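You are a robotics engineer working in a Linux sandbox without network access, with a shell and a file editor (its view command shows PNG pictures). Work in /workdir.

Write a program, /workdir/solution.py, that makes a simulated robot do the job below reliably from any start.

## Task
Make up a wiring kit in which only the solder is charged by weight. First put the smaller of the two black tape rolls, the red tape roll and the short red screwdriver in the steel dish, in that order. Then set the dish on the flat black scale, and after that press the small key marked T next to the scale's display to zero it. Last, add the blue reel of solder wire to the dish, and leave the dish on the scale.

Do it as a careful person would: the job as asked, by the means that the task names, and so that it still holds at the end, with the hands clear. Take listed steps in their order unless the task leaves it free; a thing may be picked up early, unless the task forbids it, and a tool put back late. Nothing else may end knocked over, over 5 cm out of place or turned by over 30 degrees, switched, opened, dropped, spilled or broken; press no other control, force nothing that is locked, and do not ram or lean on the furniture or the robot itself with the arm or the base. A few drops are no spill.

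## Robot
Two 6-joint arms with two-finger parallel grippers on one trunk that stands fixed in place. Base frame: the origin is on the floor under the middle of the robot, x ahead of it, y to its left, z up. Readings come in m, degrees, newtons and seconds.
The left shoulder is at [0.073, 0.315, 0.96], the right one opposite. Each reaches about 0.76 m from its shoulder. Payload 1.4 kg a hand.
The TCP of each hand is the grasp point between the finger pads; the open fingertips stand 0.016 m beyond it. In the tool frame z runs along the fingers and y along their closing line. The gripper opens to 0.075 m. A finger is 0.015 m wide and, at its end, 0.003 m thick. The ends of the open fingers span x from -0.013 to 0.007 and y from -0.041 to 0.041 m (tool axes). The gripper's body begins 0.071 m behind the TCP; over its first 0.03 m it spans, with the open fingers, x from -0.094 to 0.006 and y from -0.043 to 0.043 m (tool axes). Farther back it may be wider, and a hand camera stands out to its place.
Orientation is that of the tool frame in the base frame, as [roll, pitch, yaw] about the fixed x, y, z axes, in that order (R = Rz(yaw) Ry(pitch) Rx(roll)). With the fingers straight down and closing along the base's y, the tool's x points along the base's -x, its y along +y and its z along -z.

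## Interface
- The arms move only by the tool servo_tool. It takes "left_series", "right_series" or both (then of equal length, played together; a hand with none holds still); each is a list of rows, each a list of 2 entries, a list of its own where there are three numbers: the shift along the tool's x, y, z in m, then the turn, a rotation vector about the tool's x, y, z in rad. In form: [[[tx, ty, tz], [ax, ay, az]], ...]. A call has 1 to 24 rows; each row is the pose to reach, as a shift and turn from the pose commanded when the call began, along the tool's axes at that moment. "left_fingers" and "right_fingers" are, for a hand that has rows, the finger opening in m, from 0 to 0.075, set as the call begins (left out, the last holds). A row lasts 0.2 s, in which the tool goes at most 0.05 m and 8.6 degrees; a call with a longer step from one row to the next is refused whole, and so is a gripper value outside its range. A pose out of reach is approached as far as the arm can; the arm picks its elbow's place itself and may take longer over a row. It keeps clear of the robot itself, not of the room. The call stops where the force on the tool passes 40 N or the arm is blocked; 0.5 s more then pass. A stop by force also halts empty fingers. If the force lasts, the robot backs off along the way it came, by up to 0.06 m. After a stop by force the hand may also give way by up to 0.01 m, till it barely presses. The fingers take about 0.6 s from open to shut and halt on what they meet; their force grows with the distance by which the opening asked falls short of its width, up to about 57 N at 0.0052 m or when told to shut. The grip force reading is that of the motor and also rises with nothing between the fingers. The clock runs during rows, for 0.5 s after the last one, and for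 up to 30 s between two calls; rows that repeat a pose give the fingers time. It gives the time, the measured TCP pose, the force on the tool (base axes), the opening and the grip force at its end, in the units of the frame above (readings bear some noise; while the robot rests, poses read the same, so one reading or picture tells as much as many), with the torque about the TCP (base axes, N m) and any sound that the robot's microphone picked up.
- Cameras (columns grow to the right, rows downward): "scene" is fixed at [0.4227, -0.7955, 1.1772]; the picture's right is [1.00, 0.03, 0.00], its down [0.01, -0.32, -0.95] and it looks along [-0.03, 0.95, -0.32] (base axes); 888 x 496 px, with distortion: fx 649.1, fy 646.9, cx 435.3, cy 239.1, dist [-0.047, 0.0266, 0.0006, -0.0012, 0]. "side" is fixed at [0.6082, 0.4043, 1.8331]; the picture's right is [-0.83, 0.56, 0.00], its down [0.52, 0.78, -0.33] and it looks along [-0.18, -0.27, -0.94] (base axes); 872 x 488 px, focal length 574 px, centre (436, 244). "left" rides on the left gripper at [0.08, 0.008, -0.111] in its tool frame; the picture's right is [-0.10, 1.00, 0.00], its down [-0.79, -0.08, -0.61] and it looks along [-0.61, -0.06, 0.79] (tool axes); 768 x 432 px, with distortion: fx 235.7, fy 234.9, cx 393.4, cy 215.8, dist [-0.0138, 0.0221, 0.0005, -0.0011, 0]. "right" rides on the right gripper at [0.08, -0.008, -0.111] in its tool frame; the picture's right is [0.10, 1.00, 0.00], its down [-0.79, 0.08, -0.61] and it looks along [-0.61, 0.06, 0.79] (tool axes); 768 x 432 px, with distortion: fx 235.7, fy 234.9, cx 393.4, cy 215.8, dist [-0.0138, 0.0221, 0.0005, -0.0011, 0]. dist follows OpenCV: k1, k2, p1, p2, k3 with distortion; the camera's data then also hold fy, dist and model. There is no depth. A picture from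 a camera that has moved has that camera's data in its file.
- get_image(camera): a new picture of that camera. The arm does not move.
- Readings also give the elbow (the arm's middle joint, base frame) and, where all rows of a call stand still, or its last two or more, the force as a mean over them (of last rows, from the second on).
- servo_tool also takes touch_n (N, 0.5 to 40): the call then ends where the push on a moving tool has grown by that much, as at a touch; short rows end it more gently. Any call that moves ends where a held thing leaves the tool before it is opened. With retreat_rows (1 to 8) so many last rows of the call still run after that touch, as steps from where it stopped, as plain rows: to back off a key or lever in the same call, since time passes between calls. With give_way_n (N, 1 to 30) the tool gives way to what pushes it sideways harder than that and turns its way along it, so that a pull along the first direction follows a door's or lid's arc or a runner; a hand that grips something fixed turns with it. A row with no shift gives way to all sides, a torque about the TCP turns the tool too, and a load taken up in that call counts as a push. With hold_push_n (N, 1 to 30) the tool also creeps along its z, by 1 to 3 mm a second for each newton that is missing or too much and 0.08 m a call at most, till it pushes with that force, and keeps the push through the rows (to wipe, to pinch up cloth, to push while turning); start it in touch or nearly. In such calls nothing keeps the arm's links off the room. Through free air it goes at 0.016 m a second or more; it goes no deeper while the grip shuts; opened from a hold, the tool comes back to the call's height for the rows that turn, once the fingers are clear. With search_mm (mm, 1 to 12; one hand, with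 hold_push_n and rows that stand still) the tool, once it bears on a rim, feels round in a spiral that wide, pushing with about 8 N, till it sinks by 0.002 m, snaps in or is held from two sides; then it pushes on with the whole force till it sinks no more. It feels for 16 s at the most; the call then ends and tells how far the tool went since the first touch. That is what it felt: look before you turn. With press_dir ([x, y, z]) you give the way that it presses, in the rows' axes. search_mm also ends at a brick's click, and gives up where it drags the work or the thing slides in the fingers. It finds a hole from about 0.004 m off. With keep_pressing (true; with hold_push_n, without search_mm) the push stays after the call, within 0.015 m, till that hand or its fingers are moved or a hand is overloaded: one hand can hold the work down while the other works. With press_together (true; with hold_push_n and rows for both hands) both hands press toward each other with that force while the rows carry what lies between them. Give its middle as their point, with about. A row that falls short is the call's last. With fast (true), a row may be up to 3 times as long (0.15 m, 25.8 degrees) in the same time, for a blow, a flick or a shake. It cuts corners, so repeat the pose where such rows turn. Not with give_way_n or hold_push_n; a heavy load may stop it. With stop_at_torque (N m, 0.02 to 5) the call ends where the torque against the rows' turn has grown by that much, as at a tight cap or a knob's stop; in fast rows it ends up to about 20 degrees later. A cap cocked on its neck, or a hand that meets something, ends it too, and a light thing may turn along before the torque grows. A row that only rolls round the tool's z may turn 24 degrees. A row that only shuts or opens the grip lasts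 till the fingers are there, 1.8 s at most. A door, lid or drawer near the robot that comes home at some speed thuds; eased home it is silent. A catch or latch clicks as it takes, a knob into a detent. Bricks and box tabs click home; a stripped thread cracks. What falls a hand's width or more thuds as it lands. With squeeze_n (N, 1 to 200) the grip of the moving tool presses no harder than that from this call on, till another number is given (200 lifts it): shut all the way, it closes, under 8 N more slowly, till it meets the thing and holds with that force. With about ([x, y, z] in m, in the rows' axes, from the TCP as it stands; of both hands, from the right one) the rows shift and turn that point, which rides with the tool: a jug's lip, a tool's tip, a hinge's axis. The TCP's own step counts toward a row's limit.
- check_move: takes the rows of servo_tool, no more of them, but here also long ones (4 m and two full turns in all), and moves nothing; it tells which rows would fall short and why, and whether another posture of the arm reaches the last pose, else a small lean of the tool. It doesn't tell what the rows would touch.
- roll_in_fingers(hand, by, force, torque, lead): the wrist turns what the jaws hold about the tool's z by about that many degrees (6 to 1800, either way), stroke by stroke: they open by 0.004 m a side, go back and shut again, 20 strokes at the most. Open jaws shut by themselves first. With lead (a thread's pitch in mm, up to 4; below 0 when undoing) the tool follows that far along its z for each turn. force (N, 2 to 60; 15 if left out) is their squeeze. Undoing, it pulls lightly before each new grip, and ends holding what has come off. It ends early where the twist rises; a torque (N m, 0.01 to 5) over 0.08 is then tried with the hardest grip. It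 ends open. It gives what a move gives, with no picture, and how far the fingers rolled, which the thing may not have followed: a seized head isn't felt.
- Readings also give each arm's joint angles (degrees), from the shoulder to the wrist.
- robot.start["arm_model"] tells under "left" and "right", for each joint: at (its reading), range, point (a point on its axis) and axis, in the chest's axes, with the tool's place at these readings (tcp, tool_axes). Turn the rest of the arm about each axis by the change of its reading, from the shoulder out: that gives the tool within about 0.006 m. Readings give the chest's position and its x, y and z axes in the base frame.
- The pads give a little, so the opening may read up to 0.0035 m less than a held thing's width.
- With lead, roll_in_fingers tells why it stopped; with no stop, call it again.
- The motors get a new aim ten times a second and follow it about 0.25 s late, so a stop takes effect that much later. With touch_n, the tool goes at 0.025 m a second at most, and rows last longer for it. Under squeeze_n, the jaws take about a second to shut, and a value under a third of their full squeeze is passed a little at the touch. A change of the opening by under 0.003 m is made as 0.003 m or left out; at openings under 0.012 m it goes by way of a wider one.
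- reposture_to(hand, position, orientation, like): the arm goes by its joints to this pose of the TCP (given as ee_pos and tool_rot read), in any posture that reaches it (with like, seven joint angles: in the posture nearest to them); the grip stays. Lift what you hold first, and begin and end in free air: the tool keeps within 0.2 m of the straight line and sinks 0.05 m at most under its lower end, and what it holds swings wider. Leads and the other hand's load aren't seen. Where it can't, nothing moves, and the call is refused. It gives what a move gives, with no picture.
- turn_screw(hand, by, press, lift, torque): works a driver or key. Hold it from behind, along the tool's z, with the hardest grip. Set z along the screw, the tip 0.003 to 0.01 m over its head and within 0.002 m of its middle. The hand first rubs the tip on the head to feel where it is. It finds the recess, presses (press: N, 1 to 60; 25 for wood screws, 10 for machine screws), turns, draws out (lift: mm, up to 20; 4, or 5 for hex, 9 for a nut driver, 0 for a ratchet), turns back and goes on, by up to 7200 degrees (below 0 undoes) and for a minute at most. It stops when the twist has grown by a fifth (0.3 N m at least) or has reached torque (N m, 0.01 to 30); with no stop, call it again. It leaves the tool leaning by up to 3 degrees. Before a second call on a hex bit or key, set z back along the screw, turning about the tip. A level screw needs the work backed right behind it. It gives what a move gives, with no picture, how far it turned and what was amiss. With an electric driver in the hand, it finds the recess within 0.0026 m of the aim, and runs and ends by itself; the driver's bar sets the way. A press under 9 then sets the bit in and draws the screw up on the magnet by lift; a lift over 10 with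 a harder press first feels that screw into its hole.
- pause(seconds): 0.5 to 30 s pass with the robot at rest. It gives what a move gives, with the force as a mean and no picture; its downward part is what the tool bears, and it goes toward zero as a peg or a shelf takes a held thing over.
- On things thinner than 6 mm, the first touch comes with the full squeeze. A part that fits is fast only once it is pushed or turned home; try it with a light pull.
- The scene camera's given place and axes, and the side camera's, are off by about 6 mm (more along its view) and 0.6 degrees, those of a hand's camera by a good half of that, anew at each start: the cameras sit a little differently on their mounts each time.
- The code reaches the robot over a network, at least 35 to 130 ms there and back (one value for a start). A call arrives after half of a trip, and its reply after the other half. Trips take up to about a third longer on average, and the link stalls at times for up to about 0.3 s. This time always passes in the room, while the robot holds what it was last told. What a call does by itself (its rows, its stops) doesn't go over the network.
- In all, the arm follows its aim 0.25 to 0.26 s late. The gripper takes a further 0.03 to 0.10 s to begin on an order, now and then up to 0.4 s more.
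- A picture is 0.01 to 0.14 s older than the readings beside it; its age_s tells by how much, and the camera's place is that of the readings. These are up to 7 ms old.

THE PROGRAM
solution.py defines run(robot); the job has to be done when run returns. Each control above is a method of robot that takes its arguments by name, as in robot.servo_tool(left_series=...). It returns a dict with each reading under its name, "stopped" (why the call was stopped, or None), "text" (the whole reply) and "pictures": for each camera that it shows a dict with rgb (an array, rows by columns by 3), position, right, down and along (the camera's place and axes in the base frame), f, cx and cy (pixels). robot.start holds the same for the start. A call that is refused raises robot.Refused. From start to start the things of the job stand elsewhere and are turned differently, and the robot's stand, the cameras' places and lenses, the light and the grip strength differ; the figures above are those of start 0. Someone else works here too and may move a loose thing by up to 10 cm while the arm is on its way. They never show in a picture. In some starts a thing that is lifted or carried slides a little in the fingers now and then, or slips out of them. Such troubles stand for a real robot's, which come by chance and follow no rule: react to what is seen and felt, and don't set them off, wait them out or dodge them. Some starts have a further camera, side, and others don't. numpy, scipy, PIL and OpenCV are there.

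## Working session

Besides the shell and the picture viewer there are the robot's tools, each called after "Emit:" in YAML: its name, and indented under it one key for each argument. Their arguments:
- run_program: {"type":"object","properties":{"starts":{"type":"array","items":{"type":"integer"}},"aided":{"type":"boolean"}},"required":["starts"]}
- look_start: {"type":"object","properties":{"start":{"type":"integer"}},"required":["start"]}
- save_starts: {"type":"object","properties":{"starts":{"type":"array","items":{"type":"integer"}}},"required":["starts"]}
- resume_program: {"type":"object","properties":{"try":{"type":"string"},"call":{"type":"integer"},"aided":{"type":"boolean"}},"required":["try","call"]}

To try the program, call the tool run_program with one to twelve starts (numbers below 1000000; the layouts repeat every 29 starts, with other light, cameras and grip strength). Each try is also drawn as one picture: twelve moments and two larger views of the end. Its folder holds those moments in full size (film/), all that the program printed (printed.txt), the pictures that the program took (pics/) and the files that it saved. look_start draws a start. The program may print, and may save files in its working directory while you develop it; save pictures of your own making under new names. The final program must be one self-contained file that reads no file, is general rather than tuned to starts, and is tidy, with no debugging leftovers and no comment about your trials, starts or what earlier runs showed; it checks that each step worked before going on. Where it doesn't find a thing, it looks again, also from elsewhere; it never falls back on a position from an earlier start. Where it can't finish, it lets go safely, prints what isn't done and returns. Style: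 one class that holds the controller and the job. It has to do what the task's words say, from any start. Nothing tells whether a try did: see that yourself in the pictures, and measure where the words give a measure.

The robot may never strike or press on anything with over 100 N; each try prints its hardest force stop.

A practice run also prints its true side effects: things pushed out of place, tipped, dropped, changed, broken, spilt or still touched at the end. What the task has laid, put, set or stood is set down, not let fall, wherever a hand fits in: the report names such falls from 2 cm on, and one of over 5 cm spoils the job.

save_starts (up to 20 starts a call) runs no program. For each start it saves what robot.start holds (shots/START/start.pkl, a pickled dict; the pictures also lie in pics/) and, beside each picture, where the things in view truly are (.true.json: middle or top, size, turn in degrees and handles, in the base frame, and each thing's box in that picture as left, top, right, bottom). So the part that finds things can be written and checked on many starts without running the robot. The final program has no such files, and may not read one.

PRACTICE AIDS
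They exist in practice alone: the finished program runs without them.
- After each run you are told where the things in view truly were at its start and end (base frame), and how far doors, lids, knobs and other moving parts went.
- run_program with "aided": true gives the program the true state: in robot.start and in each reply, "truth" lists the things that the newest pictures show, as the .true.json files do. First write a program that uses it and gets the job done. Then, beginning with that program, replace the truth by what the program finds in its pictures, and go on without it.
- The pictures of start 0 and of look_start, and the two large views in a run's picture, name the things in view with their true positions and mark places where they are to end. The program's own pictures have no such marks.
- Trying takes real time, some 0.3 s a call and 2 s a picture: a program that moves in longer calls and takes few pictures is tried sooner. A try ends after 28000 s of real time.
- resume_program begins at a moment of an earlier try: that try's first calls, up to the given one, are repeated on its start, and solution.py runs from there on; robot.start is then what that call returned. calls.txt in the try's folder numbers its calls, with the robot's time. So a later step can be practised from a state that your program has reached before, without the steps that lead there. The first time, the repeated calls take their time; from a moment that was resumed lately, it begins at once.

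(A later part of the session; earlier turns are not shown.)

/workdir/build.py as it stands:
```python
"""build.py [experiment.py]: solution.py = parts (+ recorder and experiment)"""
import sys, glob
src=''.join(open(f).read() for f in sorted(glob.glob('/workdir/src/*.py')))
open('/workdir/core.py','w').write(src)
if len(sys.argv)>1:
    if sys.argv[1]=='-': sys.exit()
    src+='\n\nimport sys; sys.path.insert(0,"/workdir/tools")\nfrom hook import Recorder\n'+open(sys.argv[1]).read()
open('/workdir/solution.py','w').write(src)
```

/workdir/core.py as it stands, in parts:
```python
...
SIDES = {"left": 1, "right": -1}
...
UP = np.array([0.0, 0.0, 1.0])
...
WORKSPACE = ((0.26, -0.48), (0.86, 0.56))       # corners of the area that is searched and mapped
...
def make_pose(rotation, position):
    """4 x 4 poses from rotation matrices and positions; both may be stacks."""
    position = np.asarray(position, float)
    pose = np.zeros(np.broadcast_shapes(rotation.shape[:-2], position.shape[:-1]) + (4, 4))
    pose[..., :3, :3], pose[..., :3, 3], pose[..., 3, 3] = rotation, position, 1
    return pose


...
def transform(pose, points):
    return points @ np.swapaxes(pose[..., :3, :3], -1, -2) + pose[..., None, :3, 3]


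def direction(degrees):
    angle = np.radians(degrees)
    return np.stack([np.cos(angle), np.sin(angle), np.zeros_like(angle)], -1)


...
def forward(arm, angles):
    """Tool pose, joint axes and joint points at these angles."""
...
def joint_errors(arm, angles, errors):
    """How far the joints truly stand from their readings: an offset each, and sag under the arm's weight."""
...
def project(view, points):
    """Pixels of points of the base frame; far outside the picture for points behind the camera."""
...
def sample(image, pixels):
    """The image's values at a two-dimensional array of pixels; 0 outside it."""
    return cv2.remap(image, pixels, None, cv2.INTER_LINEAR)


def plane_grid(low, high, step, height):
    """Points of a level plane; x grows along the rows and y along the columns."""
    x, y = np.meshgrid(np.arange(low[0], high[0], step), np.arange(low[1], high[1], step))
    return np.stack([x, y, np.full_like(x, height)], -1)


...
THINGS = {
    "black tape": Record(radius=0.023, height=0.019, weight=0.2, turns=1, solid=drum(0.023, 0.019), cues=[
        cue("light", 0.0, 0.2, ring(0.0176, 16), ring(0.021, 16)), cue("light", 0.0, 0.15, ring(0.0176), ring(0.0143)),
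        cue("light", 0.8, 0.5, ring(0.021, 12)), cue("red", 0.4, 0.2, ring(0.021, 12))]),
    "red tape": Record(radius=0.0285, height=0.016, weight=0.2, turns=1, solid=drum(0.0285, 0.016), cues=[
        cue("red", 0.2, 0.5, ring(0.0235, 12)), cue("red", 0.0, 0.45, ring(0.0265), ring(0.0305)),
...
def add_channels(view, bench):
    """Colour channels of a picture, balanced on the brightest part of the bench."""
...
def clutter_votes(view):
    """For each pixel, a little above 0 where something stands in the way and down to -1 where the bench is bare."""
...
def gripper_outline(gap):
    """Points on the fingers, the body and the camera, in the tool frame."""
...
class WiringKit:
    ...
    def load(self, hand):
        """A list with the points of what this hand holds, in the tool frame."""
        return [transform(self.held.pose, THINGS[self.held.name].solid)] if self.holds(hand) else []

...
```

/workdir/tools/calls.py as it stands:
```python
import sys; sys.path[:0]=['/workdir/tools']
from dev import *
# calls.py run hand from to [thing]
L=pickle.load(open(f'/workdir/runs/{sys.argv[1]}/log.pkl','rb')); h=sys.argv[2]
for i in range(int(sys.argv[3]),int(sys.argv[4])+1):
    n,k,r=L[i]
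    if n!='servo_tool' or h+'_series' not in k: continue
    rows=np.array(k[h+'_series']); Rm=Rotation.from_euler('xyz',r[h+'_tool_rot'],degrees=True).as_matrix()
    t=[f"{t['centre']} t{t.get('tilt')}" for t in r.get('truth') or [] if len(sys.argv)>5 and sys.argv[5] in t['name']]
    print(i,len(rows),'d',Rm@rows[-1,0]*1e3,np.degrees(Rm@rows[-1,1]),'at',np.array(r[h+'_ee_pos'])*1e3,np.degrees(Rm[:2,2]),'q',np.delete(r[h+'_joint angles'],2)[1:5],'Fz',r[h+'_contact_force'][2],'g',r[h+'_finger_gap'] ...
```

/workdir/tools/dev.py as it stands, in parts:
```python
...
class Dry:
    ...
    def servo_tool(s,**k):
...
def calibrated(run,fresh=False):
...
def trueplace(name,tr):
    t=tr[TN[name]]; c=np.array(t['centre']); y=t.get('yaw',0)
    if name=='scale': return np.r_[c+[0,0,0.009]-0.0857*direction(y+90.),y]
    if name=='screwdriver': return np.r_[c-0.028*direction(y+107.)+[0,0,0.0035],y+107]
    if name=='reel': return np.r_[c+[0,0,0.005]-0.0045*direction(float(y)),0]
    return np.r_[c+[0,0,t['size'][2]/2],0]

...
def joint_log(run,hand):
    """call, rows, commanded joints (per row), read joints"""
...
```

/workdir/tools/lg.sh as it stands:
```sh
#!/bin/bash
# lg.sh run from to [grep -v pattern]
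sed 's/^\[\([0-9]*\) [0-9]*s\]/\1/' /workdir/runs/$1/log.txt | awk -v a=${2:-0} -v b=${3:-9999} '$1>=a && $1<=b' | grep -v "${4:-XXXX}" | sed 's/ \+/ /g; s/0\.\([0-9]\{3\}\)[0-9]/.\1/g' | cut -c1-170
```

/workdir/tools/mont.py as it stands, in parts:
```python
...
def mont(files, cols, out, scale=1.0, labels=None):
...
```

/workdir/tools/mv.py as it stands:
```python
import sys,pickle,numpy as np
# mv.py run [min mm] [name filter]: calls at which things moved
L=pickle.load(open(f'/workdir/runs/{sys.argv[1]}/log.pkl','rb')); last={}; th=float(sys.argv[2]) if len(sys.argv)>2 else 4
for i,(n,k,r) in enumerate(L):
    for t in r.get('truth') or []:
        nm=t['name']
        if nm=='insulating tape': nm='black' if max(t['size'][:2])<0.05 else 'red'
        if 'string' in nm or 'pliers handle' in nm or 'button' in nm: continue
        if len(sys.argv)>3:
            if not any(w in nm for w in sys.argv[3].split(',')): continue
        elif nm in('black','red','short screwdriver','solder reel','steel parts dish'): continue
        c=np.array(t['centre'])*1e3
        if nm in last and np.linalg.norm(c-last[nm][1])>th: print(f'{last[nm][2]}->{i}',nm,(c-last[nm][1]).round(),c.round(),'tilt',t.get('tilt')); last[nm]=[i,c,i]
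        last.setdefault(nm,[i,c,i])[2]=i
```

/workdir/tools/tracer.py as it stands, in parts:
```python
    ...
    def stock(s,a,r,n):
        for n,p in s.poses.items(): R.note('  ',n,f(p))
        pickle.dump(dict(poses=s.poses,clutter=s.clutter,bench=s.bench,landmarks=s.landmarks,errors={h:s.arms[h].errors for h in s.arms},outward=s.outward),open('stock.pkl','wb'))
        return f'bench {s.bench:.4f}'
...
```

```bash
cd /workdir; python3 tools/calls.py 015_start0 left 152 175 short | cut -c1-200 | sed 's/ \+/ /g'; grep -n "^ *19[0-3]\b" runs/015_start0/calls.txt | cut -c1-150; python3 - <<'E'
import pickle
L=pickle.load(open('/workdir/runs/015_start0/log.pkl','rb'))
print(L[192][2]['text'][:900])
E
```

```text
152 1 d [1.3 0.2 3.8] [ 0.1 -0.7 0. ] at [695.5 304.6 795.8] [36.7 -3.3] q [69.4 44.8 26. 85. ] Fz -0.6 g 0.0473 [0.735, 0.304, 0.771] t83 
153 2 d [2.6 0.3 9.3] [ 0. -0.9 -0. ] at [696.9 304.1 800.4] [37.3 -3.2] q [68.6 45.7 25.1 85.3] Fz -2.6 g 0.0473 [0.735, 0.304, 0.771] t83 
154 1 d [ 1.4 -1.8 -7.1] [-0.2 -0. 0. ] at [698.8 302.8 800.5] [37.7 -3.2] q [68.7 45.8 24.4 85.3] Fz -1.1 g 0.0473 [0.735, 0.304, 0.771] t83 
155 1 d [-0.5 -0.6 -7. ] [-0.3 0.5 0.1] at [700.3 302.4 802.6] [37.9 -3.2] q [68.8 45.2 24.7 85.3] Fz 0.4 g 0.0473 [0.735, 0.304, 0.771] t83 
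156 2 d [-2.1 -0.1 -9. ] [ 0.1 0.7 -0.3] at [700.1 301.8 795.4] [37.7 -3.2] q [69.7 45.1 24.1 85.4] Fz 1.9 g 0.0473 [0.735, 0.304, 0.771] t83 
157 1 d [-1.7 0.4 -1.9] [-0. 0.4 -0.1] at [700. 302.3 794.1] [37.6 -3.3] q [69.7 45.2 24. 85.2] Fz 0.1 g 0.0473 [0.735, 0.304, 0.771] t83 
158 1 d [-1.6 -0. -0.6] [-0.1 0.3 0. ] at [699.5 302.3 794. ] [37.5 -3.2] q [69.7 45.2 24.2 85.3] Fz 0.4 g 0.0473 [0.735, 0.304, 0.771] t83 
159 1 d [0. 0. 0.] [0. 0. 0.] at [699.6 302.3 793.7] [37.5 -3.2] q [69.7 45.2 24.2 85.3] Fz 2.2 g 0.0301 [0.736, 0.304, 0.77] t83 
160 1 d [0. 0. 0.] [0. 0. 0.] at [699.5 302.1 793.6] [37.5 -3.2] q [69.7 45.3 24.2 85.3] Fz 2.1 g 0.0262 [0.736, 0.305, 0.77] t83 
161 1 d [0. 0. 0.] [0. 0. 0.] at [699.1 301.9 793.4] [37.5 -3.2] q [69.7 45.3 24.2 85.3] Fz 1.1 g 0.0236 [0.736, 0.305, 0.77] t83 
162 10 d [ 3.5 -0.2 58.8] [ 0.1 -1.2 0. ] at [693.6 301.5 827.5] [36.2 -3.3] q [67.8 40.4 32.7 85.2] Fz -3.0 g 0.0236 [0.73, 0.304, 0.802] t81 
163 21 d [-94.4 103.7 114.4] [ 4.7 9.7 -26.3] at [549.7 355.4 921.4] [ 25. -13.6] q [37.7 69.2 49.2 71.7] Fz 0.6 g 0.0236 [0.581, 0.34, 0.894] t73 
164 20 d [-107.8 70.2 -74.9] [ -5.3 -3.3 -29.3] at [413.5 372.5 866.5] [ 17.6 -29.1] q [ 21.9 106.6 44.8 54.2] Fz 0.7 g 0.0236 [0.438, 0.342, 0.847] t81 
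166 4 d [ 0.9 -7.1 -24.3] [-0.8 0.1 0.1] at [414.3 366.2 844.6] [ 17.6 -29.4] q [ 23.9 109.5 39.5 53.8] Fz 1.4 g 0.0236 [0.439, 0.335, 0.825] t82 
167 1 d [ 0.4 -1. -2.5] [-0.4 0.1 -0.1] at [413.2 364.5 840.5] [ 17.2 -30. ] q [ 24.7 109.5 39.5 53.3] Fz 0.9 g 0.0234 [0.438, 0.333, 0.822] t82 
168 2 d [ 1.6 1. -14.5] [ 0.4 -0.4 -0.1] at [417.4 366.2 827.1] [ 18. -29.8] q [ 26.3 110.7 35.7 53.3] Fz 1.6 g 0.0234 [0.442, 0.335, 0.808] t82 
169 1 d [-2.5 -1. -1.1] [ 0.1 0.5 -0.1] at [414.4 364.2 824.9] [ 17.3 -30. ] q [ 26.5 111. 35.9 53.3] Fz -0.1 g 0.0234 [0.439, 0.332, 0.806] t82 
170 2 d [ 0.5 1.1 -11. ] [ 0.3 -0.2 0. ] at [417.2 364.5 820.6] [ 17.7 -29.9] q [ 27.1 111.3 34.4 53.2] Fz 3.7 g 0.0232 [0.443, 0.333, 0.804] t85 
171 1 d [-2.1 0.7 -6.7] [0.2 0.3 0. ] at [418.8 363.1 819.5] [ 18.4 -30.4] q [ 27.2 111.8 33.2 52.3] Fz 8.2 g 0.0232 [0.445, 0.331, 0.804] t87 
172 2 d [-3.7 2. -5.6] [ 0.8 1.2 -0.1] at [418.6 363.3 819. ] [ 18.4 -30.4] q [ 27.2 111.9 33.1 52.4] Fz 8.1 g 0.0232 [0.445, 0.331, 0.804] t88 
173 2 d [-3.6 1.9 1. ] [ 0.8 1.1 -0. ] at [412.4 367.4 809.5] [ 17. -29.2] q [ 28.2 112.1 33.2 54.4] Fz 1.0 g 0.0 [0.439, 0.329, 0.82] t144 stopped in row 2 (left hand): the held thing left the 
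174 9 d [ 7.8 7.3 50.2] [-0. 0.1 -0. ] at [416.6 370.5 853.8] [ 16. -29.5] q [ 25.1 105.2 44.7 54.4] Fz -2.0 g 0.0 [0.439, 0.328, 0.82] t144 
175 1 d [0. 0. 0.] [0. 0. 0.] at [416.8 371.1 854.2] [ 16.1 -29.4] q [ 25. 105.2 44.7 54.4] Fz -1.3 g 0.0747 [0.439, 0.328, 0.82] t144 
190:190 311.6 s servo_tool
191:191 316.2 s servo_tool
192:192 319.6 s servo_tool
193:193 320.9 s servo_tool
time_s: 319.6
left_ee_pos: [0.3597, 0.0602, 0.9658]
left_tool_rot: [-154.7, 0.7, -113.7]
left_contact_force: [-0.9, 0.1, -0.3]
left_ft_torque: [0.02, 0.02, 0.0]
left_finger_gap: 0.0
left_gripper_force: 44.0
left_joint angles: [34.4, 1.1, 0.0, 111.8, 42.3, 95.1, 99.4]
left_elbow: [0.0811, 0.2862, 1.2239]
right_ee_pos: [0.2409, -0.4693, 0.9981]
right_tool_rot: [-179.7, -0.1, 150.3]
right_contact_force: [-0.7, -0.4, 0.0]
right_ft_torque: [-0.02, -0.01, 0.0]
right_finger_gap: 0.075
right_gripper_force: 0.1
right_joint angles: [-40.9, 4.1, 0.0, 96.2, 79.7, 90.4, -11.2]
right_elbow: [0.09, -0.326, 1.2231]
left joints allow a turn about the tool's z of: [230.0, -10.0]
chest position: [0.0001, 0.0001, 0.96]
chest axes: [[1.0, 0.0, 0.0], [0.0, 1.0, 0.0], [0.0, 0.0, 1.0]]
heard: thud, thud, thud
stopped in row 12 (left hand): the held thing left the tool; the commanded pose is now the measured one
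```

```bash
cd /workdir; cat > exp/e3.py <<'E'
import pickle
def run(robot):
    L=pickle.load(open('/workdir/runs/015_start0/log.pkl','rb'))
    def show(tag,r):
        t=[t for t in r.get('truth') or [] if 'dish' in t['name']]
        P=make_pose(Rotation.from_euler('xyz',r['left_tool_rot'],degrees=True).as_matrix(),r['left_ee_pos'])
        print(tag,r['time_s'],np.round(r['left_ee_pos'],3),r['left_finger_gap'],r['left_gripper_force'],*( [np.round(transform(np.linalg.inv(P),np.array([t[0]['centre']]))[0]*1e3),t[0]['tilt']] if t else []),(r['stopped'] or '')[:60])
    show('s',robot.start)
    for c in (191,192):
        rows=np.array(L[c][1]['left_series']); P=make_pose(Rotation.from_rotvec(rows[:,1]).as_matrix(),rows[:,0]); base=np.eye(4)
        for part in np.array_split(P,5):
            Q=np.linalg.inv(base)@part; base=part[-1]
            r=robot.servo_tool(left_series=[[q[:3,3].tolist(),Rotation.from_matrix(q[:3,:3]).as_rotvec().tolist()] for q in Q]); show(c,r)
            if r['stopped']: return
    for i in range(3):
        show('p',robot.pause(seconds=10))
E
python3 build.py exp/e3.py
```

```text
(no output)
```

Emit:
resume_program:
  try: "015_start0"
  call: 190
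  aided: true

```text
start 0: the program ran to its end; ended at 322 s after 7 calls; force stops 0; side effects: red tape on the floor; black tape on the floor; parts dish on the floor; parts dish is still touched; parts dish was dropped, not set down; parts dish doesn't lie flat; picture: runs/016_start0/film.png
truly, at the start (base frame, m): insulating tape middle [0.543, 0.308, 0.786], turned -90.0 degrees; steel parts dish middle [0.424, 0.327, 0.783], turned -92.0 degrees; insulating tape middle [0.552, 0.295, 0.768], turned -90.0 degrees; short screwdriver middle [0.732, 0.303, 0.77], turned -99.0 degrees; kitchen scale middle [0.462, -0.168, 0.769], turned 115.0 degrees; kitchen scale tare button middle [0.517, -0.082, 0.779], slid to -0.0 (shut 0.0, open 0.002); solder reel middle [0.458, 0.009, 0.783], turned -106.0 degrees; handle rest middle [0.439, 0.13, 0.808], turned -152.0 degrees; guitar string middle [0.501, 0.509, 0.767]; guitar string middle [0.502, 0.577, 0.777]; soldering iron middle [0.559, 0.195, 0.837], turned 28.0 degrees; slip-joint pliers handle middle [0.545, 0.146, 0.768], turned to 0.0 degrees (shut 0.0, open 28.0); guitar string middle [0.543, 0.591, 0.776]; guitar string middle [0.488, 0.753, 0.815]; slip-joint pliers middle [0.555, 0.172, 0.768], turned -155.0 degrees; guitar string middle [0.491, 0.757, 0.813]
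truly, at the end (base frame, m): insulating tape middle [0.361, 0.106, 0.015], turned 160.0 degrees; steel parts dish middle [0.174, 0.038, 0.124], turned -68.0 degrees; insulating tape middle [0.267, 0.043, 0.029], turned 113.0 degrees; short screwdriver middle [0.468, 0.289, 0.774], turned 9.0 degrees; kitchen scale middle [0.462, -0.168, 0.769], turned 115.0 degrees; kitchen scale tare button middle [0.517, -0.082, 0.779], slid to -0.0 (shut 0.0, open 0.002); solder reel middle [0.458, 0.009, 0.783], turned -106.0 degrees; handle rest middle [0.441, 0.131, 0.808], turned -156.0 degrees; soldering iron middle [0.569, 0.199, 0.835], turned 29.0 degrees; slip-joint pliers middle [0.555, 0.172, 0.768], turned -155.0 degrees; slip-joint pliers handle middle [0.545, 0.146, 0.768], turned to 0.0 degrees (shut 0.0, open 28.0); cloth tape middle [0.629, 0.046, 0.784], turned -90.0 degrees; tape scrap middle [0.597, 0.282, 0.766], turned -90.0 degrees; long spring middle [0.656, 0.117, 0.764], turned -55.0 degrees; lid middle [0.714, 0.152, 0.988], turned -152.0 degrees; alcohol bottle middle [0.714, 0.152, 0.876], turned -152.0 degrees
truly, parts that move: kitchen scale tare button slides from 0 (shut) to 2 (open) mm: -0 at the start, -0 to -0 on the way, -0 at the end; slip-joint pliers handle turns from 0 (shut) to 28 (open) degrees: 0 at the start, 0 to 0 on the way, 0 at the end; long-nose pliers handle turns from 0 (shut) to 28 (open) degrees: -0 at the start, -0 to -0 on the way, -0 at the end; sixth tuner key turns from 0 (shut) to 360 (open) degrees: -0 at the start, -0 to -0 on the way, -0 at the end; fifth tuner key turns from 0 (shut) to 360 (open) degrees: -0 at the start, -0 to -0 on the way, -0 at the end; fourth tuner key turns from 0 (shut) to 360 (open) degrees: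 -0 at the start, -0 to -0 on the way, -0 at the end
s 311.6 [0.348 0.327 0.841] 0.0032 57.3 [ -1. -59.  39.] 1 
191 313.1 [0.333 0.325 0.877] 0.0032 56.5 [  1. -59.  39.] 2 
191 314.6 [0.321 0.324 0.915] 0.0032 57.3 [  1. -59.  39.] 2 
191 316.0 [0.315 0.307 0.942] 0.0032 56.3 [ -2. -58.  39.] 2 
191 317.2 [0.32  0.27  0.945] 0.0032 57.0 [ -2. -57.  39.] 2 
191 318.4 [0.324 0.231 0.946] 0.0032 57.1 [ -3. -57.  40.] 2 
192 319.9 [0.333 0.176 0.949] 0.0037 54.9 [ -3. -30.  82.] 27 
192 321.5 [0.353 0.127 0.963] 0.0 43.3 [109. 465. 703.] 133 stopped in row 3 (left hand): the held thing left the tool;
```

```bash
cd /workdir; cat > tools/slide.py <<'E'
import sys; sys.path[:0]=['/workdir/tools']
from dev import *
# slide.py run... : motion of held things in the tool frame
for d in sorted(sum((glob.glob(f'/workdir/runs/{a}*') for a in sys.argv[1:]),[])):
    if not os.path.exists(d+'/log.pkl'): continue
    L=pickle.load(open(d+'/log.pkl','rb')); out=[]
    for h in SIDES:
        cur=None
        for i,(n,k,r) in enumerate(L):
            if n!='servo_tool' or h+'_series' not in k: continue
            f=k.get(h+'_fingers')
            P=make_pose(Rotation.from_euler('xyz',r[h+'_tool_rot'],degrees=True).as_matrix(),r[h+'_ee_pos'])
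            ts=[t for t in r.get('truth') or [] if any(w in t['name'] for w in('tape','short','reel','dish')) and 'scrap' not in t['name'] and 'cloth' not in t['name']]
            loc={(t['name'].split()[-1] if 'tape' not in t['name'] else 'black' if sorted(t['size'])[1]<.05 else 'red'):(transform(np.linalg.inv(P),np.array([t['centre']]))[0]*1e3,t['tilt']) for t in ts}
            g=r[h+'_finger_gap']
            if f==0 and g>0.0015:
                nm='dish' if g<.012 else 'screwdriver' if g<.03 else min(loc,key=lambda m:norm(loc[m][0]))
                cur=dict(nm=nm,i=i,t=r['time_s'],last=loc.get(nm,(None,))[0],g=g,ev=[]); out.append(cur)
            elif f is not None: cur=None
            elif cur and cur['nm'] in loc:
                p,tl=loc[cur['nm']]
                if cur['last'] is not None and norm(p-cur['last'])>5.5 or abs(g-cur['g'])>.0012: cur['ev'].append(f"[{i} +{r['time_s']-cur['t']:.0f}s z{P[2,3]:.2f} {(p-cur['last']).round().astype(int).tolist() if cur['last'] is not None else ''} t{tl} g{g*1e3:.1f}]")
                cur['last']=p; cur['g']=g
                if g<.0015: cur=None
    print(os.path.basename(d),' '.join(f"{c['nm']}@{c['i']}:{''.join(c['ev'][:4])}" for c in sorted(out,key=lambda c:c['i']) if c['ev']))
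E
python3 tools/slide.py 014 015
```

```text
014_start0 screwdriver@134:[137 +12s z0.85 [-5, 1, -3] t82 g24.1] dish@175:[176 +3s z0.84 [-3, 5, 7] t6 g5.3][177 +9s z0.89 [-9, 3, 1] t5 g5.1][178 +14s z0.87 [4, 1, 0] t3 g2.5][181 +20s z0.95 [6, -2, -4] t3 g2.5] reel@258:[263 +17s z0.90 [0, -2, 1] t59 g49.6][272 +41s z0.84 [0, -4, 37] t84 g26.4][332 +132s z0.86 [7, 0, 4] t91 g25.3]
014_start1 
014_start19 screwdriver@129:[131 +7s z0.88 [-3, -6, -2] t76 g24.5] dish@159:[160 +3s z0.84 [-4, 6, 9] t6 g5.8][162 +11s z0.94 [-8, 2, 4] t6 g5.8]
014_start3 
015_start0 screwdriver@161:[163 +8s z0.92 [-4, -5, -1] t73 g23.6][173 +22s z0.81 [-19, -9, -18] t144 g0.0] dish@189:[192 +11s z0.97 [19, 91, 130] t28 g0.0]
015_start3 
015_start34 red@85:[87 +6s z0.85 [-10, -1, -1] t1 g55.8] screwdriver@123:[125 +8s z0.93 [-5, -8, -2] t79 g23.8] dish@152:[154 +8s z0.97 [-7, 0, 1] t1 g3.0][155 +12s z0.98 [-13, 4, 4] t0 g3.0][156 +16s z0.88 [-5, 4, 2] t0 g3.0]
015_start35 dish@168:[169 +3s z0.83 [6, 2, 5] t3 g3.4][174 +22s z0.89 [-1, -1, 6] t2 g3.4][176 +27s z0.93 [-4, -3, 3] t3 g3.4][178 +32s z0.89 [3, 0, -5] t2 g3.4]
015_start41 dish@165:[168 +12s z0.96 [6, -2, 2] t3 g4.2][172 +23s z0.86 [-5, -4, 6] t3 g4.2][173 +28s z0.90 [-4, 0, 8] t3 g4.2][175 +33s z0.89 [-4, 3, 3] t2 g4.2]
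015_start46 red@97:[99 +7s z0.85 [-8, -3, 0] t0 g55.8] screwdriver@130:[132 +8s z0.91 [-8, -11, 1] t73 g24.5][133 +13s z0.87 [-7, -1, -3] t83 g24.5] dish@179:[182 +13s z0.93 [1, 6, -4] t4 g4.4][183 +17s z0.92 [3, 11, -4] t6 g4.4][184 +21s z0.85 [0, 6, -2] t6 g4.4] reel@237:[239 +7s z0.89 [0, 7, -1] t5 g50.7][240 +11s z0.85 [-2, 6, -2] t5 g50.7]
015_start47 dish@220:[223 +13s z0.95 [7, -6, -3] t2 g3.3][224 +18s z0.86 [6, 1, 0] t3 g3.3]
015_start52 
```

```bash
cd /workdir; cat > exp/e3.py <<'E'
import pickle
def run(robot):
    L=pickle.load(open('/workdir/runs/015_start0/log.pkl','rb')); last=[None]
    def show(tag,r):
        t=[t for t in r.get('truth') or [] if 'dish' in t['name']]
        P=make_pose(Rotation.from_euler('xyz',r['left_tool_rot'],degrees=True).as_matrix(),r['left_ee_pos'])
        p=np.round(transform(np.linalg.inv(P),np.array([t[0]['centre']]))[0]*1e3) if t else np.zeros(3)
        if last[0] is None or norm(p-last[0])>1.5 or r['stopped']:
            print(tag,r['time_s'],np.round(r['left_ee_pos'],3),r['left_finger_gap'],r['left_gripper_force'],r['left_contact_force'],p,t and t[0]['tilt'],(r['stopped'] or '')[:60]); last[0]=p
    show('s',robot.start)
    for c in (191,192):
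        rows=np.array(L[c][1]['left_series']); P=make_pose(Rotation.from_rotvec(rows[:,1]).as_matrix(),rows[:,0]); base=np.eye(4)
        for part in np.array_split(P,len(P)):
            Q=np.linalg.inv(base)@part; base=part[-1]
            r=robot.servo_tool(left_series=[[q[:3,3].tolist(),Rotation.from_matrix(q[:3,:3]).as_rotvec().tolist()] for q in Q]); show(c,r)
            if r['stopped']: return
    last[0]=None; show('e',r)
E
python3 build.py exp/e3.py
```

```text
(no output)
```

Emit:
resume_program:
  try: "015_start0"
  call: 190
  aided: true

```text
start 0: the program ran to its end; ended at 330 s after 22 calls; force stops 0; side effects: black tape on the floor; parts dish is still touched; parts dish was dropped, not set down; parts dish doesn't lie flat; picture: runs/017_start0/film.png
truly, at the start (base frame, m): insulating tape middle [0.543, 0.308, 0.786], turned -90.0 degrees; steel parts dish middle [0.424, 0.327, 0.783], turned -92.0 degrees; insulating tape middle [0.552, 0.295, 0.768], turned -90.0 degrees; short screwdriver middle [0.732, 0.303, 0.77], turned -99.0 degrees; kitchen scale middle [0.462, -0.168, 0.769], turned 115.0 degrees; kitchen scale tare button middle [0.517, -0.082, 0.779], slid to -0.0 (shut 0.0, open 0.002); solder reel middle [0.458, 0.009, 0.783], turned -106.0 degrees; handle rest middle [0.439, 0.13, 0.808], turned -152.0 degrees; guitar string middle [0.501, 0.509, 0.767]; guitar string middle [0.502, 0.577, 0.777]; soldering iron middle [0.559, 0.195, 0.837], turned 28.0 degrees; slip-joint pliers handle middle [0.545, 0.146, 0.768], turned to 0.0 degrees (shut 0.0, open 28.0); guitar string middle [0.543, 0.591, 0.776]; guitar string middle [0.488, 0.753, 0.815]; slip-joint pliers middle [0.555, 0.172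, 0.768], turned -155.0 degrees; guitar string middle [0.491, 0.757, 0.813]
truly, at the end (base frame, m): insulating tape middle [0.161, 0.921, 0.023], turned 103.0 degrees; steel parts dish middle [0.217, 0.006, 0.07], turned 15.0 degrees; insulating tape middle [0.153, 0.093, 0.054], turned -123.0 degrees; short screwdriver middle [0.571, 0.208, 0.771], turned 94.0 degrees; kitchen scale middle [0.462, -0.168, 0.769], turned 115.0 degrees; kitchen scale tare button middle [0.517, -0.082, 0.779], slid to -0.0 (shut 0.0, open 0.002); solder reel middle [0.458, 0.009, 0.783], turned -106.0 degrees; handle rest middle [0.439, 0.13, 0.808], turned -152.0 degrees; soldering iron middle [0.567, 0.198, 0.835], turned 29.0 degrees; slip-joint pliers middle [0.555, 0.172, 0.768], turned -155.0 degrees; slip-joint pliers handle middle [0.545, 0.146, 0.768], turned to 0.0 degrees (shut 0.0, open 28.0); tape scrap middle [0.597, 0.282, 0.766], turned -90.0 degrees; long-nose pliers handle middle [0.598, 0.349, 0.766], turned to -0.0 degrees (shut 0.0, open 28.0); cloth tape middle [0.629, 0.046, 0.784], turned -90.0 degrees; long-nose pliers middle [0.618, 0.364, 0.766], turned -175.0 degrees; iron stand middle [0.644, 0.255, 0.807], turned -165.0 degrees
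truly, parts that move: kitchen scale tare button slides from 0 (shut) to 2 (open) mm: -0 at the start, -0 to -0 on the way, -0 at the end; slip-joint pliers handle turns from 0 (shut) to 28 (open) degrees: 0 at the start, 0 to 0 on the way, 0 at the end; long-nose pliers handle turns from 0 (shut) to 28 (open) degrees: -0 at the start, -0 to -0 on the way, -0 at the end
s 311.6 [0.348 0.327 0.841] 0.0032 57.3 [2.2, 1.1, -7.0] [ -1. -59.  39.] 1 
191 314.3 [0.334 0.325 0.866] 0.0032 56.3 [-3.2, -3.3, -6.1] [  1. -59.  39.] 2 
191 320.9 [0.314 0.32  0.941] 0.0032 56.9 [-1.9, 1.4, -7.4] [ -1. -59.  40.] 2 
191 321.7 [0.316 0.307 0.943] 0.0032 56.9 [-0.3, 1.1, -4.9] [ -2. -58.  39.] 2 
191 326.6 [0.325 0.23  0.944] 0.0032 56.6 [-5.8, 1.8, -7.1] [ -4. -57.  39.] 2 
192 329.2 [0.334 0.188 0.949] 0.0153 0.2 [-3.8, 2.6, -0.6] [  2. -16.  81.] 43 
192 330.3 [0.347 0.18  0.959] 0.0 43.1 [-0.4, 0.6, 0.9] [228. 440. 770.] 10 stopped in row 1 (left hand): the held thing left the tool;
```

```bash
cd /workdir; python3 tools/mv.py 015_start47 4 iron,rest | head; python3 tools/sum.py 015_start47 015_start46 | grep "^  "; grep -E "plan_|lower|look |find" runs/015_start47/log.txt | sed -n '1,200p' | awk -F'[][ ]' '$2>100 && $2<225' | sed 's/ res=.*//; s/ \+/ /g; s/0\.\([0-9]\{3\}\)[0-9]/.\1/g' | cut -c1-120
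```

```text
98->99 soldering iron [ 4.  1. -1.] [563.  96. 836.] tilt 8
160->161 handle rest [12. 28.  1.] [451.  58. 809.] tilt 26
160->161 soldering iron [22. 38. -5.] [585. 134. 831.] tilt 23
138->161 iron stand [20. 14.  0.] [664. 169. 807.] tilt 2
161->162 handle rest [ 9. -5. -5.] [460.  53. 804.] tilt 28
161->162 soldering iron [-1.  9.  4.] [584. 143. 835.] tilt 68
164->165 soldering iron [-73.   7. -32.] [511. 150. 803.] tilt 85
164->169 iron stand [-37.   1. -18.] [627. 170. 789.] tilt 47
174->175 soldering iron [ 1.  2. -7.] [512. 152. 796.] tilt 29
174->175 iron stand [ 1.  5. -2.] [628. 175. 787.] tilt 51
     [180] the right arm was stopped: stopped in row 17 (right hand): the arm was blocked; the commanded pose is now the measured one
     [225] the fingers meet something on the way to the reel
     [189] the fingers missed the dish
     [266] the display does not show zero
     [288] the display does not show zero
     [306] the display does not show zero
[103 356s] look left -> #5 s6 q3=104
[112 368s] lower left (.425,.266,.796 h-90 lean16 tilt-0) -> .001 
[116 374s] >find left dish
[118 376s] look left -> #6 s9 q3=87
[121 383s] look left -> #7 s41 q3=74
[121 384s] find left dish -> <2> [.420,.232,.804 y0 t-0,-2]
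[121 384s] plan_grasp screwdriver -> left (.696,.211,.782 h10 lean39 tilt9) .047 
[125 390s] look left -> #8 s7 q3=41
[133 396s] lower left (.697,.211,.782 h10 lean39 tilt9) -> .005 
[137 402s] plan_release <(6, 4, 4)> -> left (.428,.264,.820 h-63 lean40 tilt9) .036 
[141 413s] look left -> #9 s2 q3=104
[149 424s] lower left (.429,.264,.818 h-63 lean40 tilt9) -> .001 
[153 431s] >find left dish
[155 435s] look left -> #10 s20 q3=92
[158 442s] look left -> #11 s13 q3=100
[158 442s] find left dish -> <2> [.420,.231,.804 y0 t-0,-2]
[158 443s] plan_pinch -> right (.432,.164,.794 h15 lean31 tilt-18) .030 
[164 457s] look right -> #12 s1 q3=69
[164 457s] >find right dish
[166 465s] look right -> #13 s3 q3=66
[169 472s] look right -> #14 s0 q3=53
[169 473s] find right dish -> <2> [.421,.234,.804 y0 t-0,-2]
[169 473s] plan_pinch -> right (.433,.167,.794 h15 lean31 tilt-18) .030 
[174 482s] look right -> #15 s0 q3=68
[185 505s] lower right (.433,.167,.794 h15 lean31 tilt-18) -> -.000 
[191 514s] plan_pinch -> right (.353,.228,.796 h89 lean32 tilt17) .030 
[196 521s] look right -> #16 s0 q3=62
[196 521s] >find right dish
[198 526s] look right -> #17 s1 q3=54
[201 534s] look right -> #18 s1 q3=64
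[201 535s] find right dish -> <2> [.423,.234,.804 y0 t-0,-2]
[201 535s] plan_pinch -> right (.355,.228,.796 h89 lean32 tilt17) .030 
[206 543s] look right -> #19 s0 q3=62
[217 550s] lower right (.355,.229,.796 h89 lean32 tilt17) -> -.001 
[221 560s] plan_release <(6, 36, 4, 4)> scale -> right (.399,-.322,.812 h90 lean32 tilt17) .015 
```

```bash
cd /workdir; bash tools/lg.sh 015_start47 158 164 'search\|>' | cut -c1-150; python3 tools/calls.py 015_start47 right 158 164 | cut -c1-150;  bash tools/lg.sh 015_start46 165 183 'search\|>\|fingers' | cut -c1-150; python3 tools/calls.py 015_start46 right 179 184 iron | cut -c1-200; python3 tools/mv.py 015_start46 3 iron,rest | head
```

```text
164 refine dish [.420,.233,.804 y0 t-0,-2] 0.46 shift [0.1 1.7 0. ]
160 17 d [135.5 324.9 -22.9] [  0.4 -20.4  23. ] at [ 471.7 -223.6  909.8] [19.1  4.3] q [24.5 90.7 44.9 88.6] Fz 0.8 g 0.075  
161 17 d [-141.9  337.1    2.2] [15.1 -8.  19.5] at [444.8 130.2 841.3] [22.6 24.5] q [50.6 69.3 24.5 88.9] Fz 0.6 g 0.075  
162 1 d [0. 0. 0.] [0. 0. 0.] at [443.2 130.7 837.8] [22.  24.6] q [51.  69.3 24.5 88.3] Fz -0.1 g 0.0299  
163 1 d [-1.6  3.6 -4.6] [0.2 0.3 0.4] at [441.6 134.2 833.2] [21.7 25. ] q [51.6 69.3 23.7 88.1] Fz 1.3 g 0.0299  
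165 refine dish [.408,.281,.797 y0 t-0,1] 0.41 shift [4.5 4.9 0. ]
180 pick RAISED the right arm was stopped: stopped in row 17 (right hand): the arm was blocked; the commanded pose is now the measured one
180 move_dish RAISED the right arm was stopped: stopped in row 17 (right hand): the arm was blocked; the commanded pose is now the measured one
180 PRINT Mishap: the right arm was stopped: stopped in row 17 (right hand): the arm was blocked; the commanded pose is now the measured one
179 1 d [0. 0. 0.] [0. 0. 0.] at [405.5 232.9 810.8] [32.6 19.6] q [ 63.4  54.7  23.6 107.6] Fz 1.0 g 0.0044 [0.566, 0.148, 0.836] t8 [0.644, 0.205, 0.807] t0  
180 17 d [16.2 27.4 92.9] [ 7.7 -3.6 -0.9] at [396.2 212.6 824.6] [30.2 15.2] q [ 62.   51.   35.1 107.9] Fz -1.3 g 0.0044 [0.566, 0.148, 0.836] t8 [0.644, 0.205, 0.807] t0 stopped in row 17 (right ha
181 15 d [ 6.1 12.1 83.6] [ 5.9 -2.6 -0.4] at [399.1 217.1 875.9] [31.3 17. ] q [ 58.5  47.3  39.5 107.9] Fz -6.7 g 0.0044 [0.566, 0.148, 0.836] t8 [0.644, 0.205, 0.807] t0  
182 17 d [ -44.3 -155.8   52.6] [ 2.6 -2.3 -4.9] at [364.   57.1 931.7] [34.3 16.8] q [ 16.  105.8  19.2 106.2] Fz -2.9 g 0.0044 [0.566, 0.148, 0.836] t8  
183 17 d [ -46.2 -255.2   -0.1] [ -2.9  -2.2 -10.7] at [ 365.7 -193.   915.6] [37.8  9.9] q [-14.8 142.2   9.6  89.5] Fz -2.8 g 0.0044  
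184 17 d [  63.2 -100.1  -67.9] [-1.8  0.1 -4.1] at [ 437.2 -278.4  850.9] [38.5  6.9] q [  8.7 137.6  -8.4  80.3] Fz -3.0 g 0.0044  
70->71 soldering iron [ 3.  1. -1.] [562. 146. 836.] tilt 8
103->104 soldering iron [3. 1. 0.] [565. 147. 836.] tilt 8
224->225 soldering iron [-1.  3.  0.] [564. 150. 836.] tilt 7
225->226 handle rest [3. 2. 0.] [442.  82. 808.] tilt 4
226->227 handle rest [-3. -2.  0.] [439.  80. 808.] tilt 0
226->227 soldering iron [ 9.  2. -2.] [573. 152. 834.] tilt 8
```

```bash
cd /workdir; cat > tools/path.py <<'E'
import sys; sys.path[:0]=['/workdir/tools']
from dev import *
# path.py run hand from to : clearance of the commanded rows from the clutter
run,h=sys.argv[1:3]; J,arm=joint_log(run,h); S=pickle.load(open(f'/workdir/runs/{run}/stock.pkl','rb')); tree=KDTree(S['clutter']); e=S['errors'][h]
for j in J:
    if not int(sys.argv[3])<=j.call<=int(sys.argv[4]): continue
    out=gripper_outline(j.reply[h+'_finger_gap'])
    for q in list(np.radians(j.c))[::2]+[np.radians(j.q)]:
        P,ax,pts=forward(arm,q+joint_errors(arm,q,e)); d=tree.query(transform(P,out))[0]; i=d.argmin()
        links=np.concatenate([np.linspace(pts[k],pts[k+1],8) for k in(2,3,4)]); dl=tree.query(links)[0]
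        print(j.call,(P[:3,3]*1e3).round(),f'min {d[i]*1e3:.0f} at tool',(out[i]*1e3).round(),'base',(transform(P,out)[i]*1e3).round(),f'links {dl.min()*1e3:.0f}',(links[dl.argmin()]*1e3).round())
E
python3 tools/path.py 015_start47 right 161 161; cat > tools/hmap.py <<'E'
import sys; sys.path[:0]=['/workdir/tools']
from dev import *
ims=[]
for run in sys.argv[1:]:
    S=pickle.load(open(f'/workdir/runs/{run}/stock.pkl','rb')); C=S['clutter']; H=np.zeros((150,260))
    ij=np.int32(np.round((C[:,:2]-WORKSPACE[0])/.004)); np.maximum.at(H,(ij[:,0].clip(0,149),ij[:,1].clip(0,259)),C[:,2]-S['bench'])
    im=cv2.applyColorMap(np.uint8(H/.16*255),cv2.COLORMAP_TURBO); im[H==0]=40
    im=cv2.resize(im,None,fx=2.5,fy=2.5,interpolation=cv2.INTER_NEAREST)
    for n,p in S['poses'].items():
        for q in transform(p,THINGS[n].solid)[::5]: cv2.circle(im,np.int32((q[1::-1]-WORKSPACE[0][::-1])/.0016),0,(255,255,255))
    ims.append(np.ascontiguousarray(im[::-1,::-1]))
mont(ims,2,'/workdir/view/a.png',1,sys.argv[1:])
E
python3 tools/hmap.py 015_start47 015_start46 015_start41 015_start52
```

```text
161 [ 485. -184.  909.] min 65 at tool [  6. -40.  16.] base [ 482. -222.  888.] links 222 [ 474. -200. 1046.]
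161 [ 491. -126.  896.] min 63 at tool [  6. -40.  16.] base [ 491. -164.  873.] links 196 [ 476. -148. 1032.]
161 [489. -70. 885.] min 73 at tool [ 6. 40. 16.] base [489. -27. 877.] links 174 [ 472.  -99. 1019.]
161 [479. -18. 885.] min 54 at tool [ 6. 40. 16.] base [477.  26. 878.] links 178 [ 461.  -53. 1017.]
161 [464.  29. 885.] min 39 at tool [  6. -40.  16.] base [472.  -4. 857.] links 177 [ 446.  -13. 1015.]
161 [447.  71. 885.] min 31 at tool [  6. -42.   9.] base [454.  35. 861.] links 174 [ 430.   23. 1013.]
161 [428. 107. 885.] min 44 at tool [  6. -46.  -6.] base [430.  62. 871.] links 172 [ 412.   54. 1011.]
161 [424. 132. 870.] min 46 at tool [  6. -55. -36.] base [417.  67. 876.] links 160 [409.  77. 996.]
161 [437. 148. 840.] min 37 at tool [-4. 40. 16.] base [437. 191. 844.] links 137 [422.  92. 965.]
161 [440. 143. 848.] min 41 at tool [-4. 40. 16.] base [441. 187. 851.] links 143 [423.  89. 974.]
```

View /workdir/view/a.png

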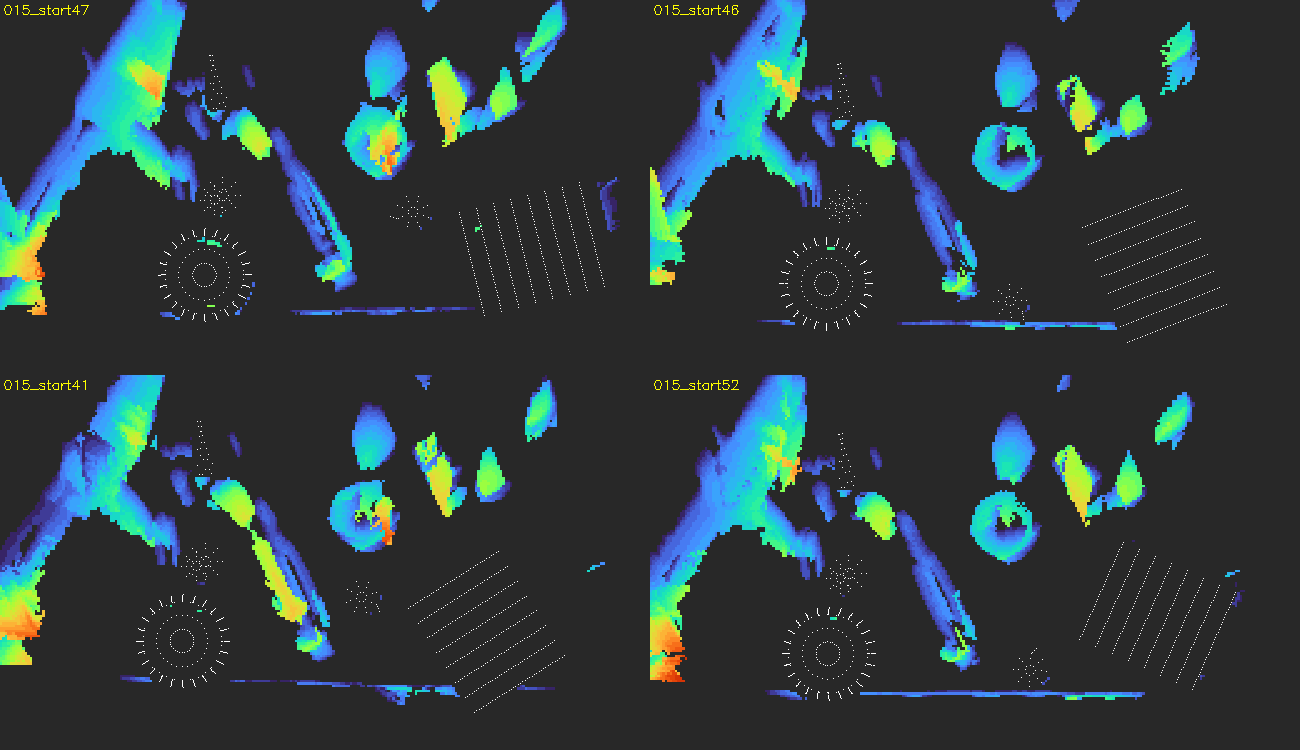

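```bash
cd /workdir; cat > tools/cache.py <<'E'
import sys; sys.path[:0]=['/workdir/tools']
from dev import *
import cv2; cv2.setNumThreads(1)
for run in sys.argv[1:]:
    d='/workdir/runs/'+run
    if os.path.exists(d+'/cal.pkl'): continue
    R,k,V=calibrated(d); print(run,len(k.landmarks.points))
E
export OMP_NUM_THREADS=1; (python3 tools/cache.py 015_start47 015_start46 015_start41 015_start0 & python3 tools/cache.py 015_start52 015_start35 015_start34 015_start3; wait)
cat > /tmp/cl.py <<'E'
import sys; sys.path[:0]=['/workdir/tools']
from dev import *
ims=[]
for run in sys.argv[1:]:
    R,k,V=calibrated('/workdir/runs/'+run); S=pickle.load(open(f'/workdir/runs/{run}/stock.pkl','rb')); bench=S['bench']
    for v in V: add_channels(v,bench)
    cells = np.float32(plane_grid(*WORKSPACE, 0.004, bench) + np.arange(0.004, 0.16, 0.005)[:, None, None, None] * UP)
    rows = cells.reshape(-1, cells.shape[2], 3)
    vs=np.array([sample(clutter_votes(view), project(view, rows)).reshape(cells.shape[:3]) for view in V]); tot=vs.sum(0)
    for th in (0.7,0.25):
        H=((tot>th)*(cells[...,2]-bench)).max(0).T
        im=cv2.applyColorMap(np.uint8(H/.16*255),cv2.COLORMAP_TURBO); im[H==0]=40
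        ims.append(np.ascontiguousarray(cv2.resize(im,None,fx=2.5,fy=2.5,interpolation=cv2.INTER_NEAREST)[::-1,::-1]))
    t=R.truth['soldering iron']; off=S['poses']['dish'][:3,3]-trueplace('dish',R.truth)[:3]
    for s in (-.1,-.05,0):
        c=np.array(t['centre'])+off+s*direction(28.)-s*0.13*UP; d=norm(cells-c,axis=-1); i=np.unravel_index(np.where(d<.012,tot,-99).argmax(),d.shape)
        print(run,s,f'{tot[i]:.2f}',(vs[:,i[0],i[1],i[2]]*10).round().astype(int))
mont(ims,2,'/workdir/view/a.png',1,[a for a in sys.argv[1:] for _ in(0,1)])
E
python3 /tmp/cl.py 015_start47 015_start46
```

```text
015_start47 1236
015_start46 513
015_start41 1025
015_start0 1135
015_start52 897
015_start35 1175
015_start34 1003
015_start3 1058
015_start47 -0.1 2.40 [2 0 2 2 0 0 2 2 2 2 2 0 2 0 0 0 2 2 2]
015_start47 -0.05 2.40 [2 0 2 2 0 0 2 2 2 2 2 0 2 0 0 0 2 2 2]
015_start47 0 2.77 [2 2 2 2 0 0 2 2 2 2 2 0 2 0 0 2 2 2 2]
015_start46 -0.1 2.60 [2 0 2 2 0 0 2 2 2 2 2 0 2 0 0 2 2 2 2]
015_start46 -0.05 2.60 [2 2 2 2 0 0 2 2 2 2 2 0 2 0 0 2 0 2 2]
015_start46 0 2.40 [2 2 0 2 0 0 2 2 2 2 2 0 2 0 0 2 0 2 2]
```

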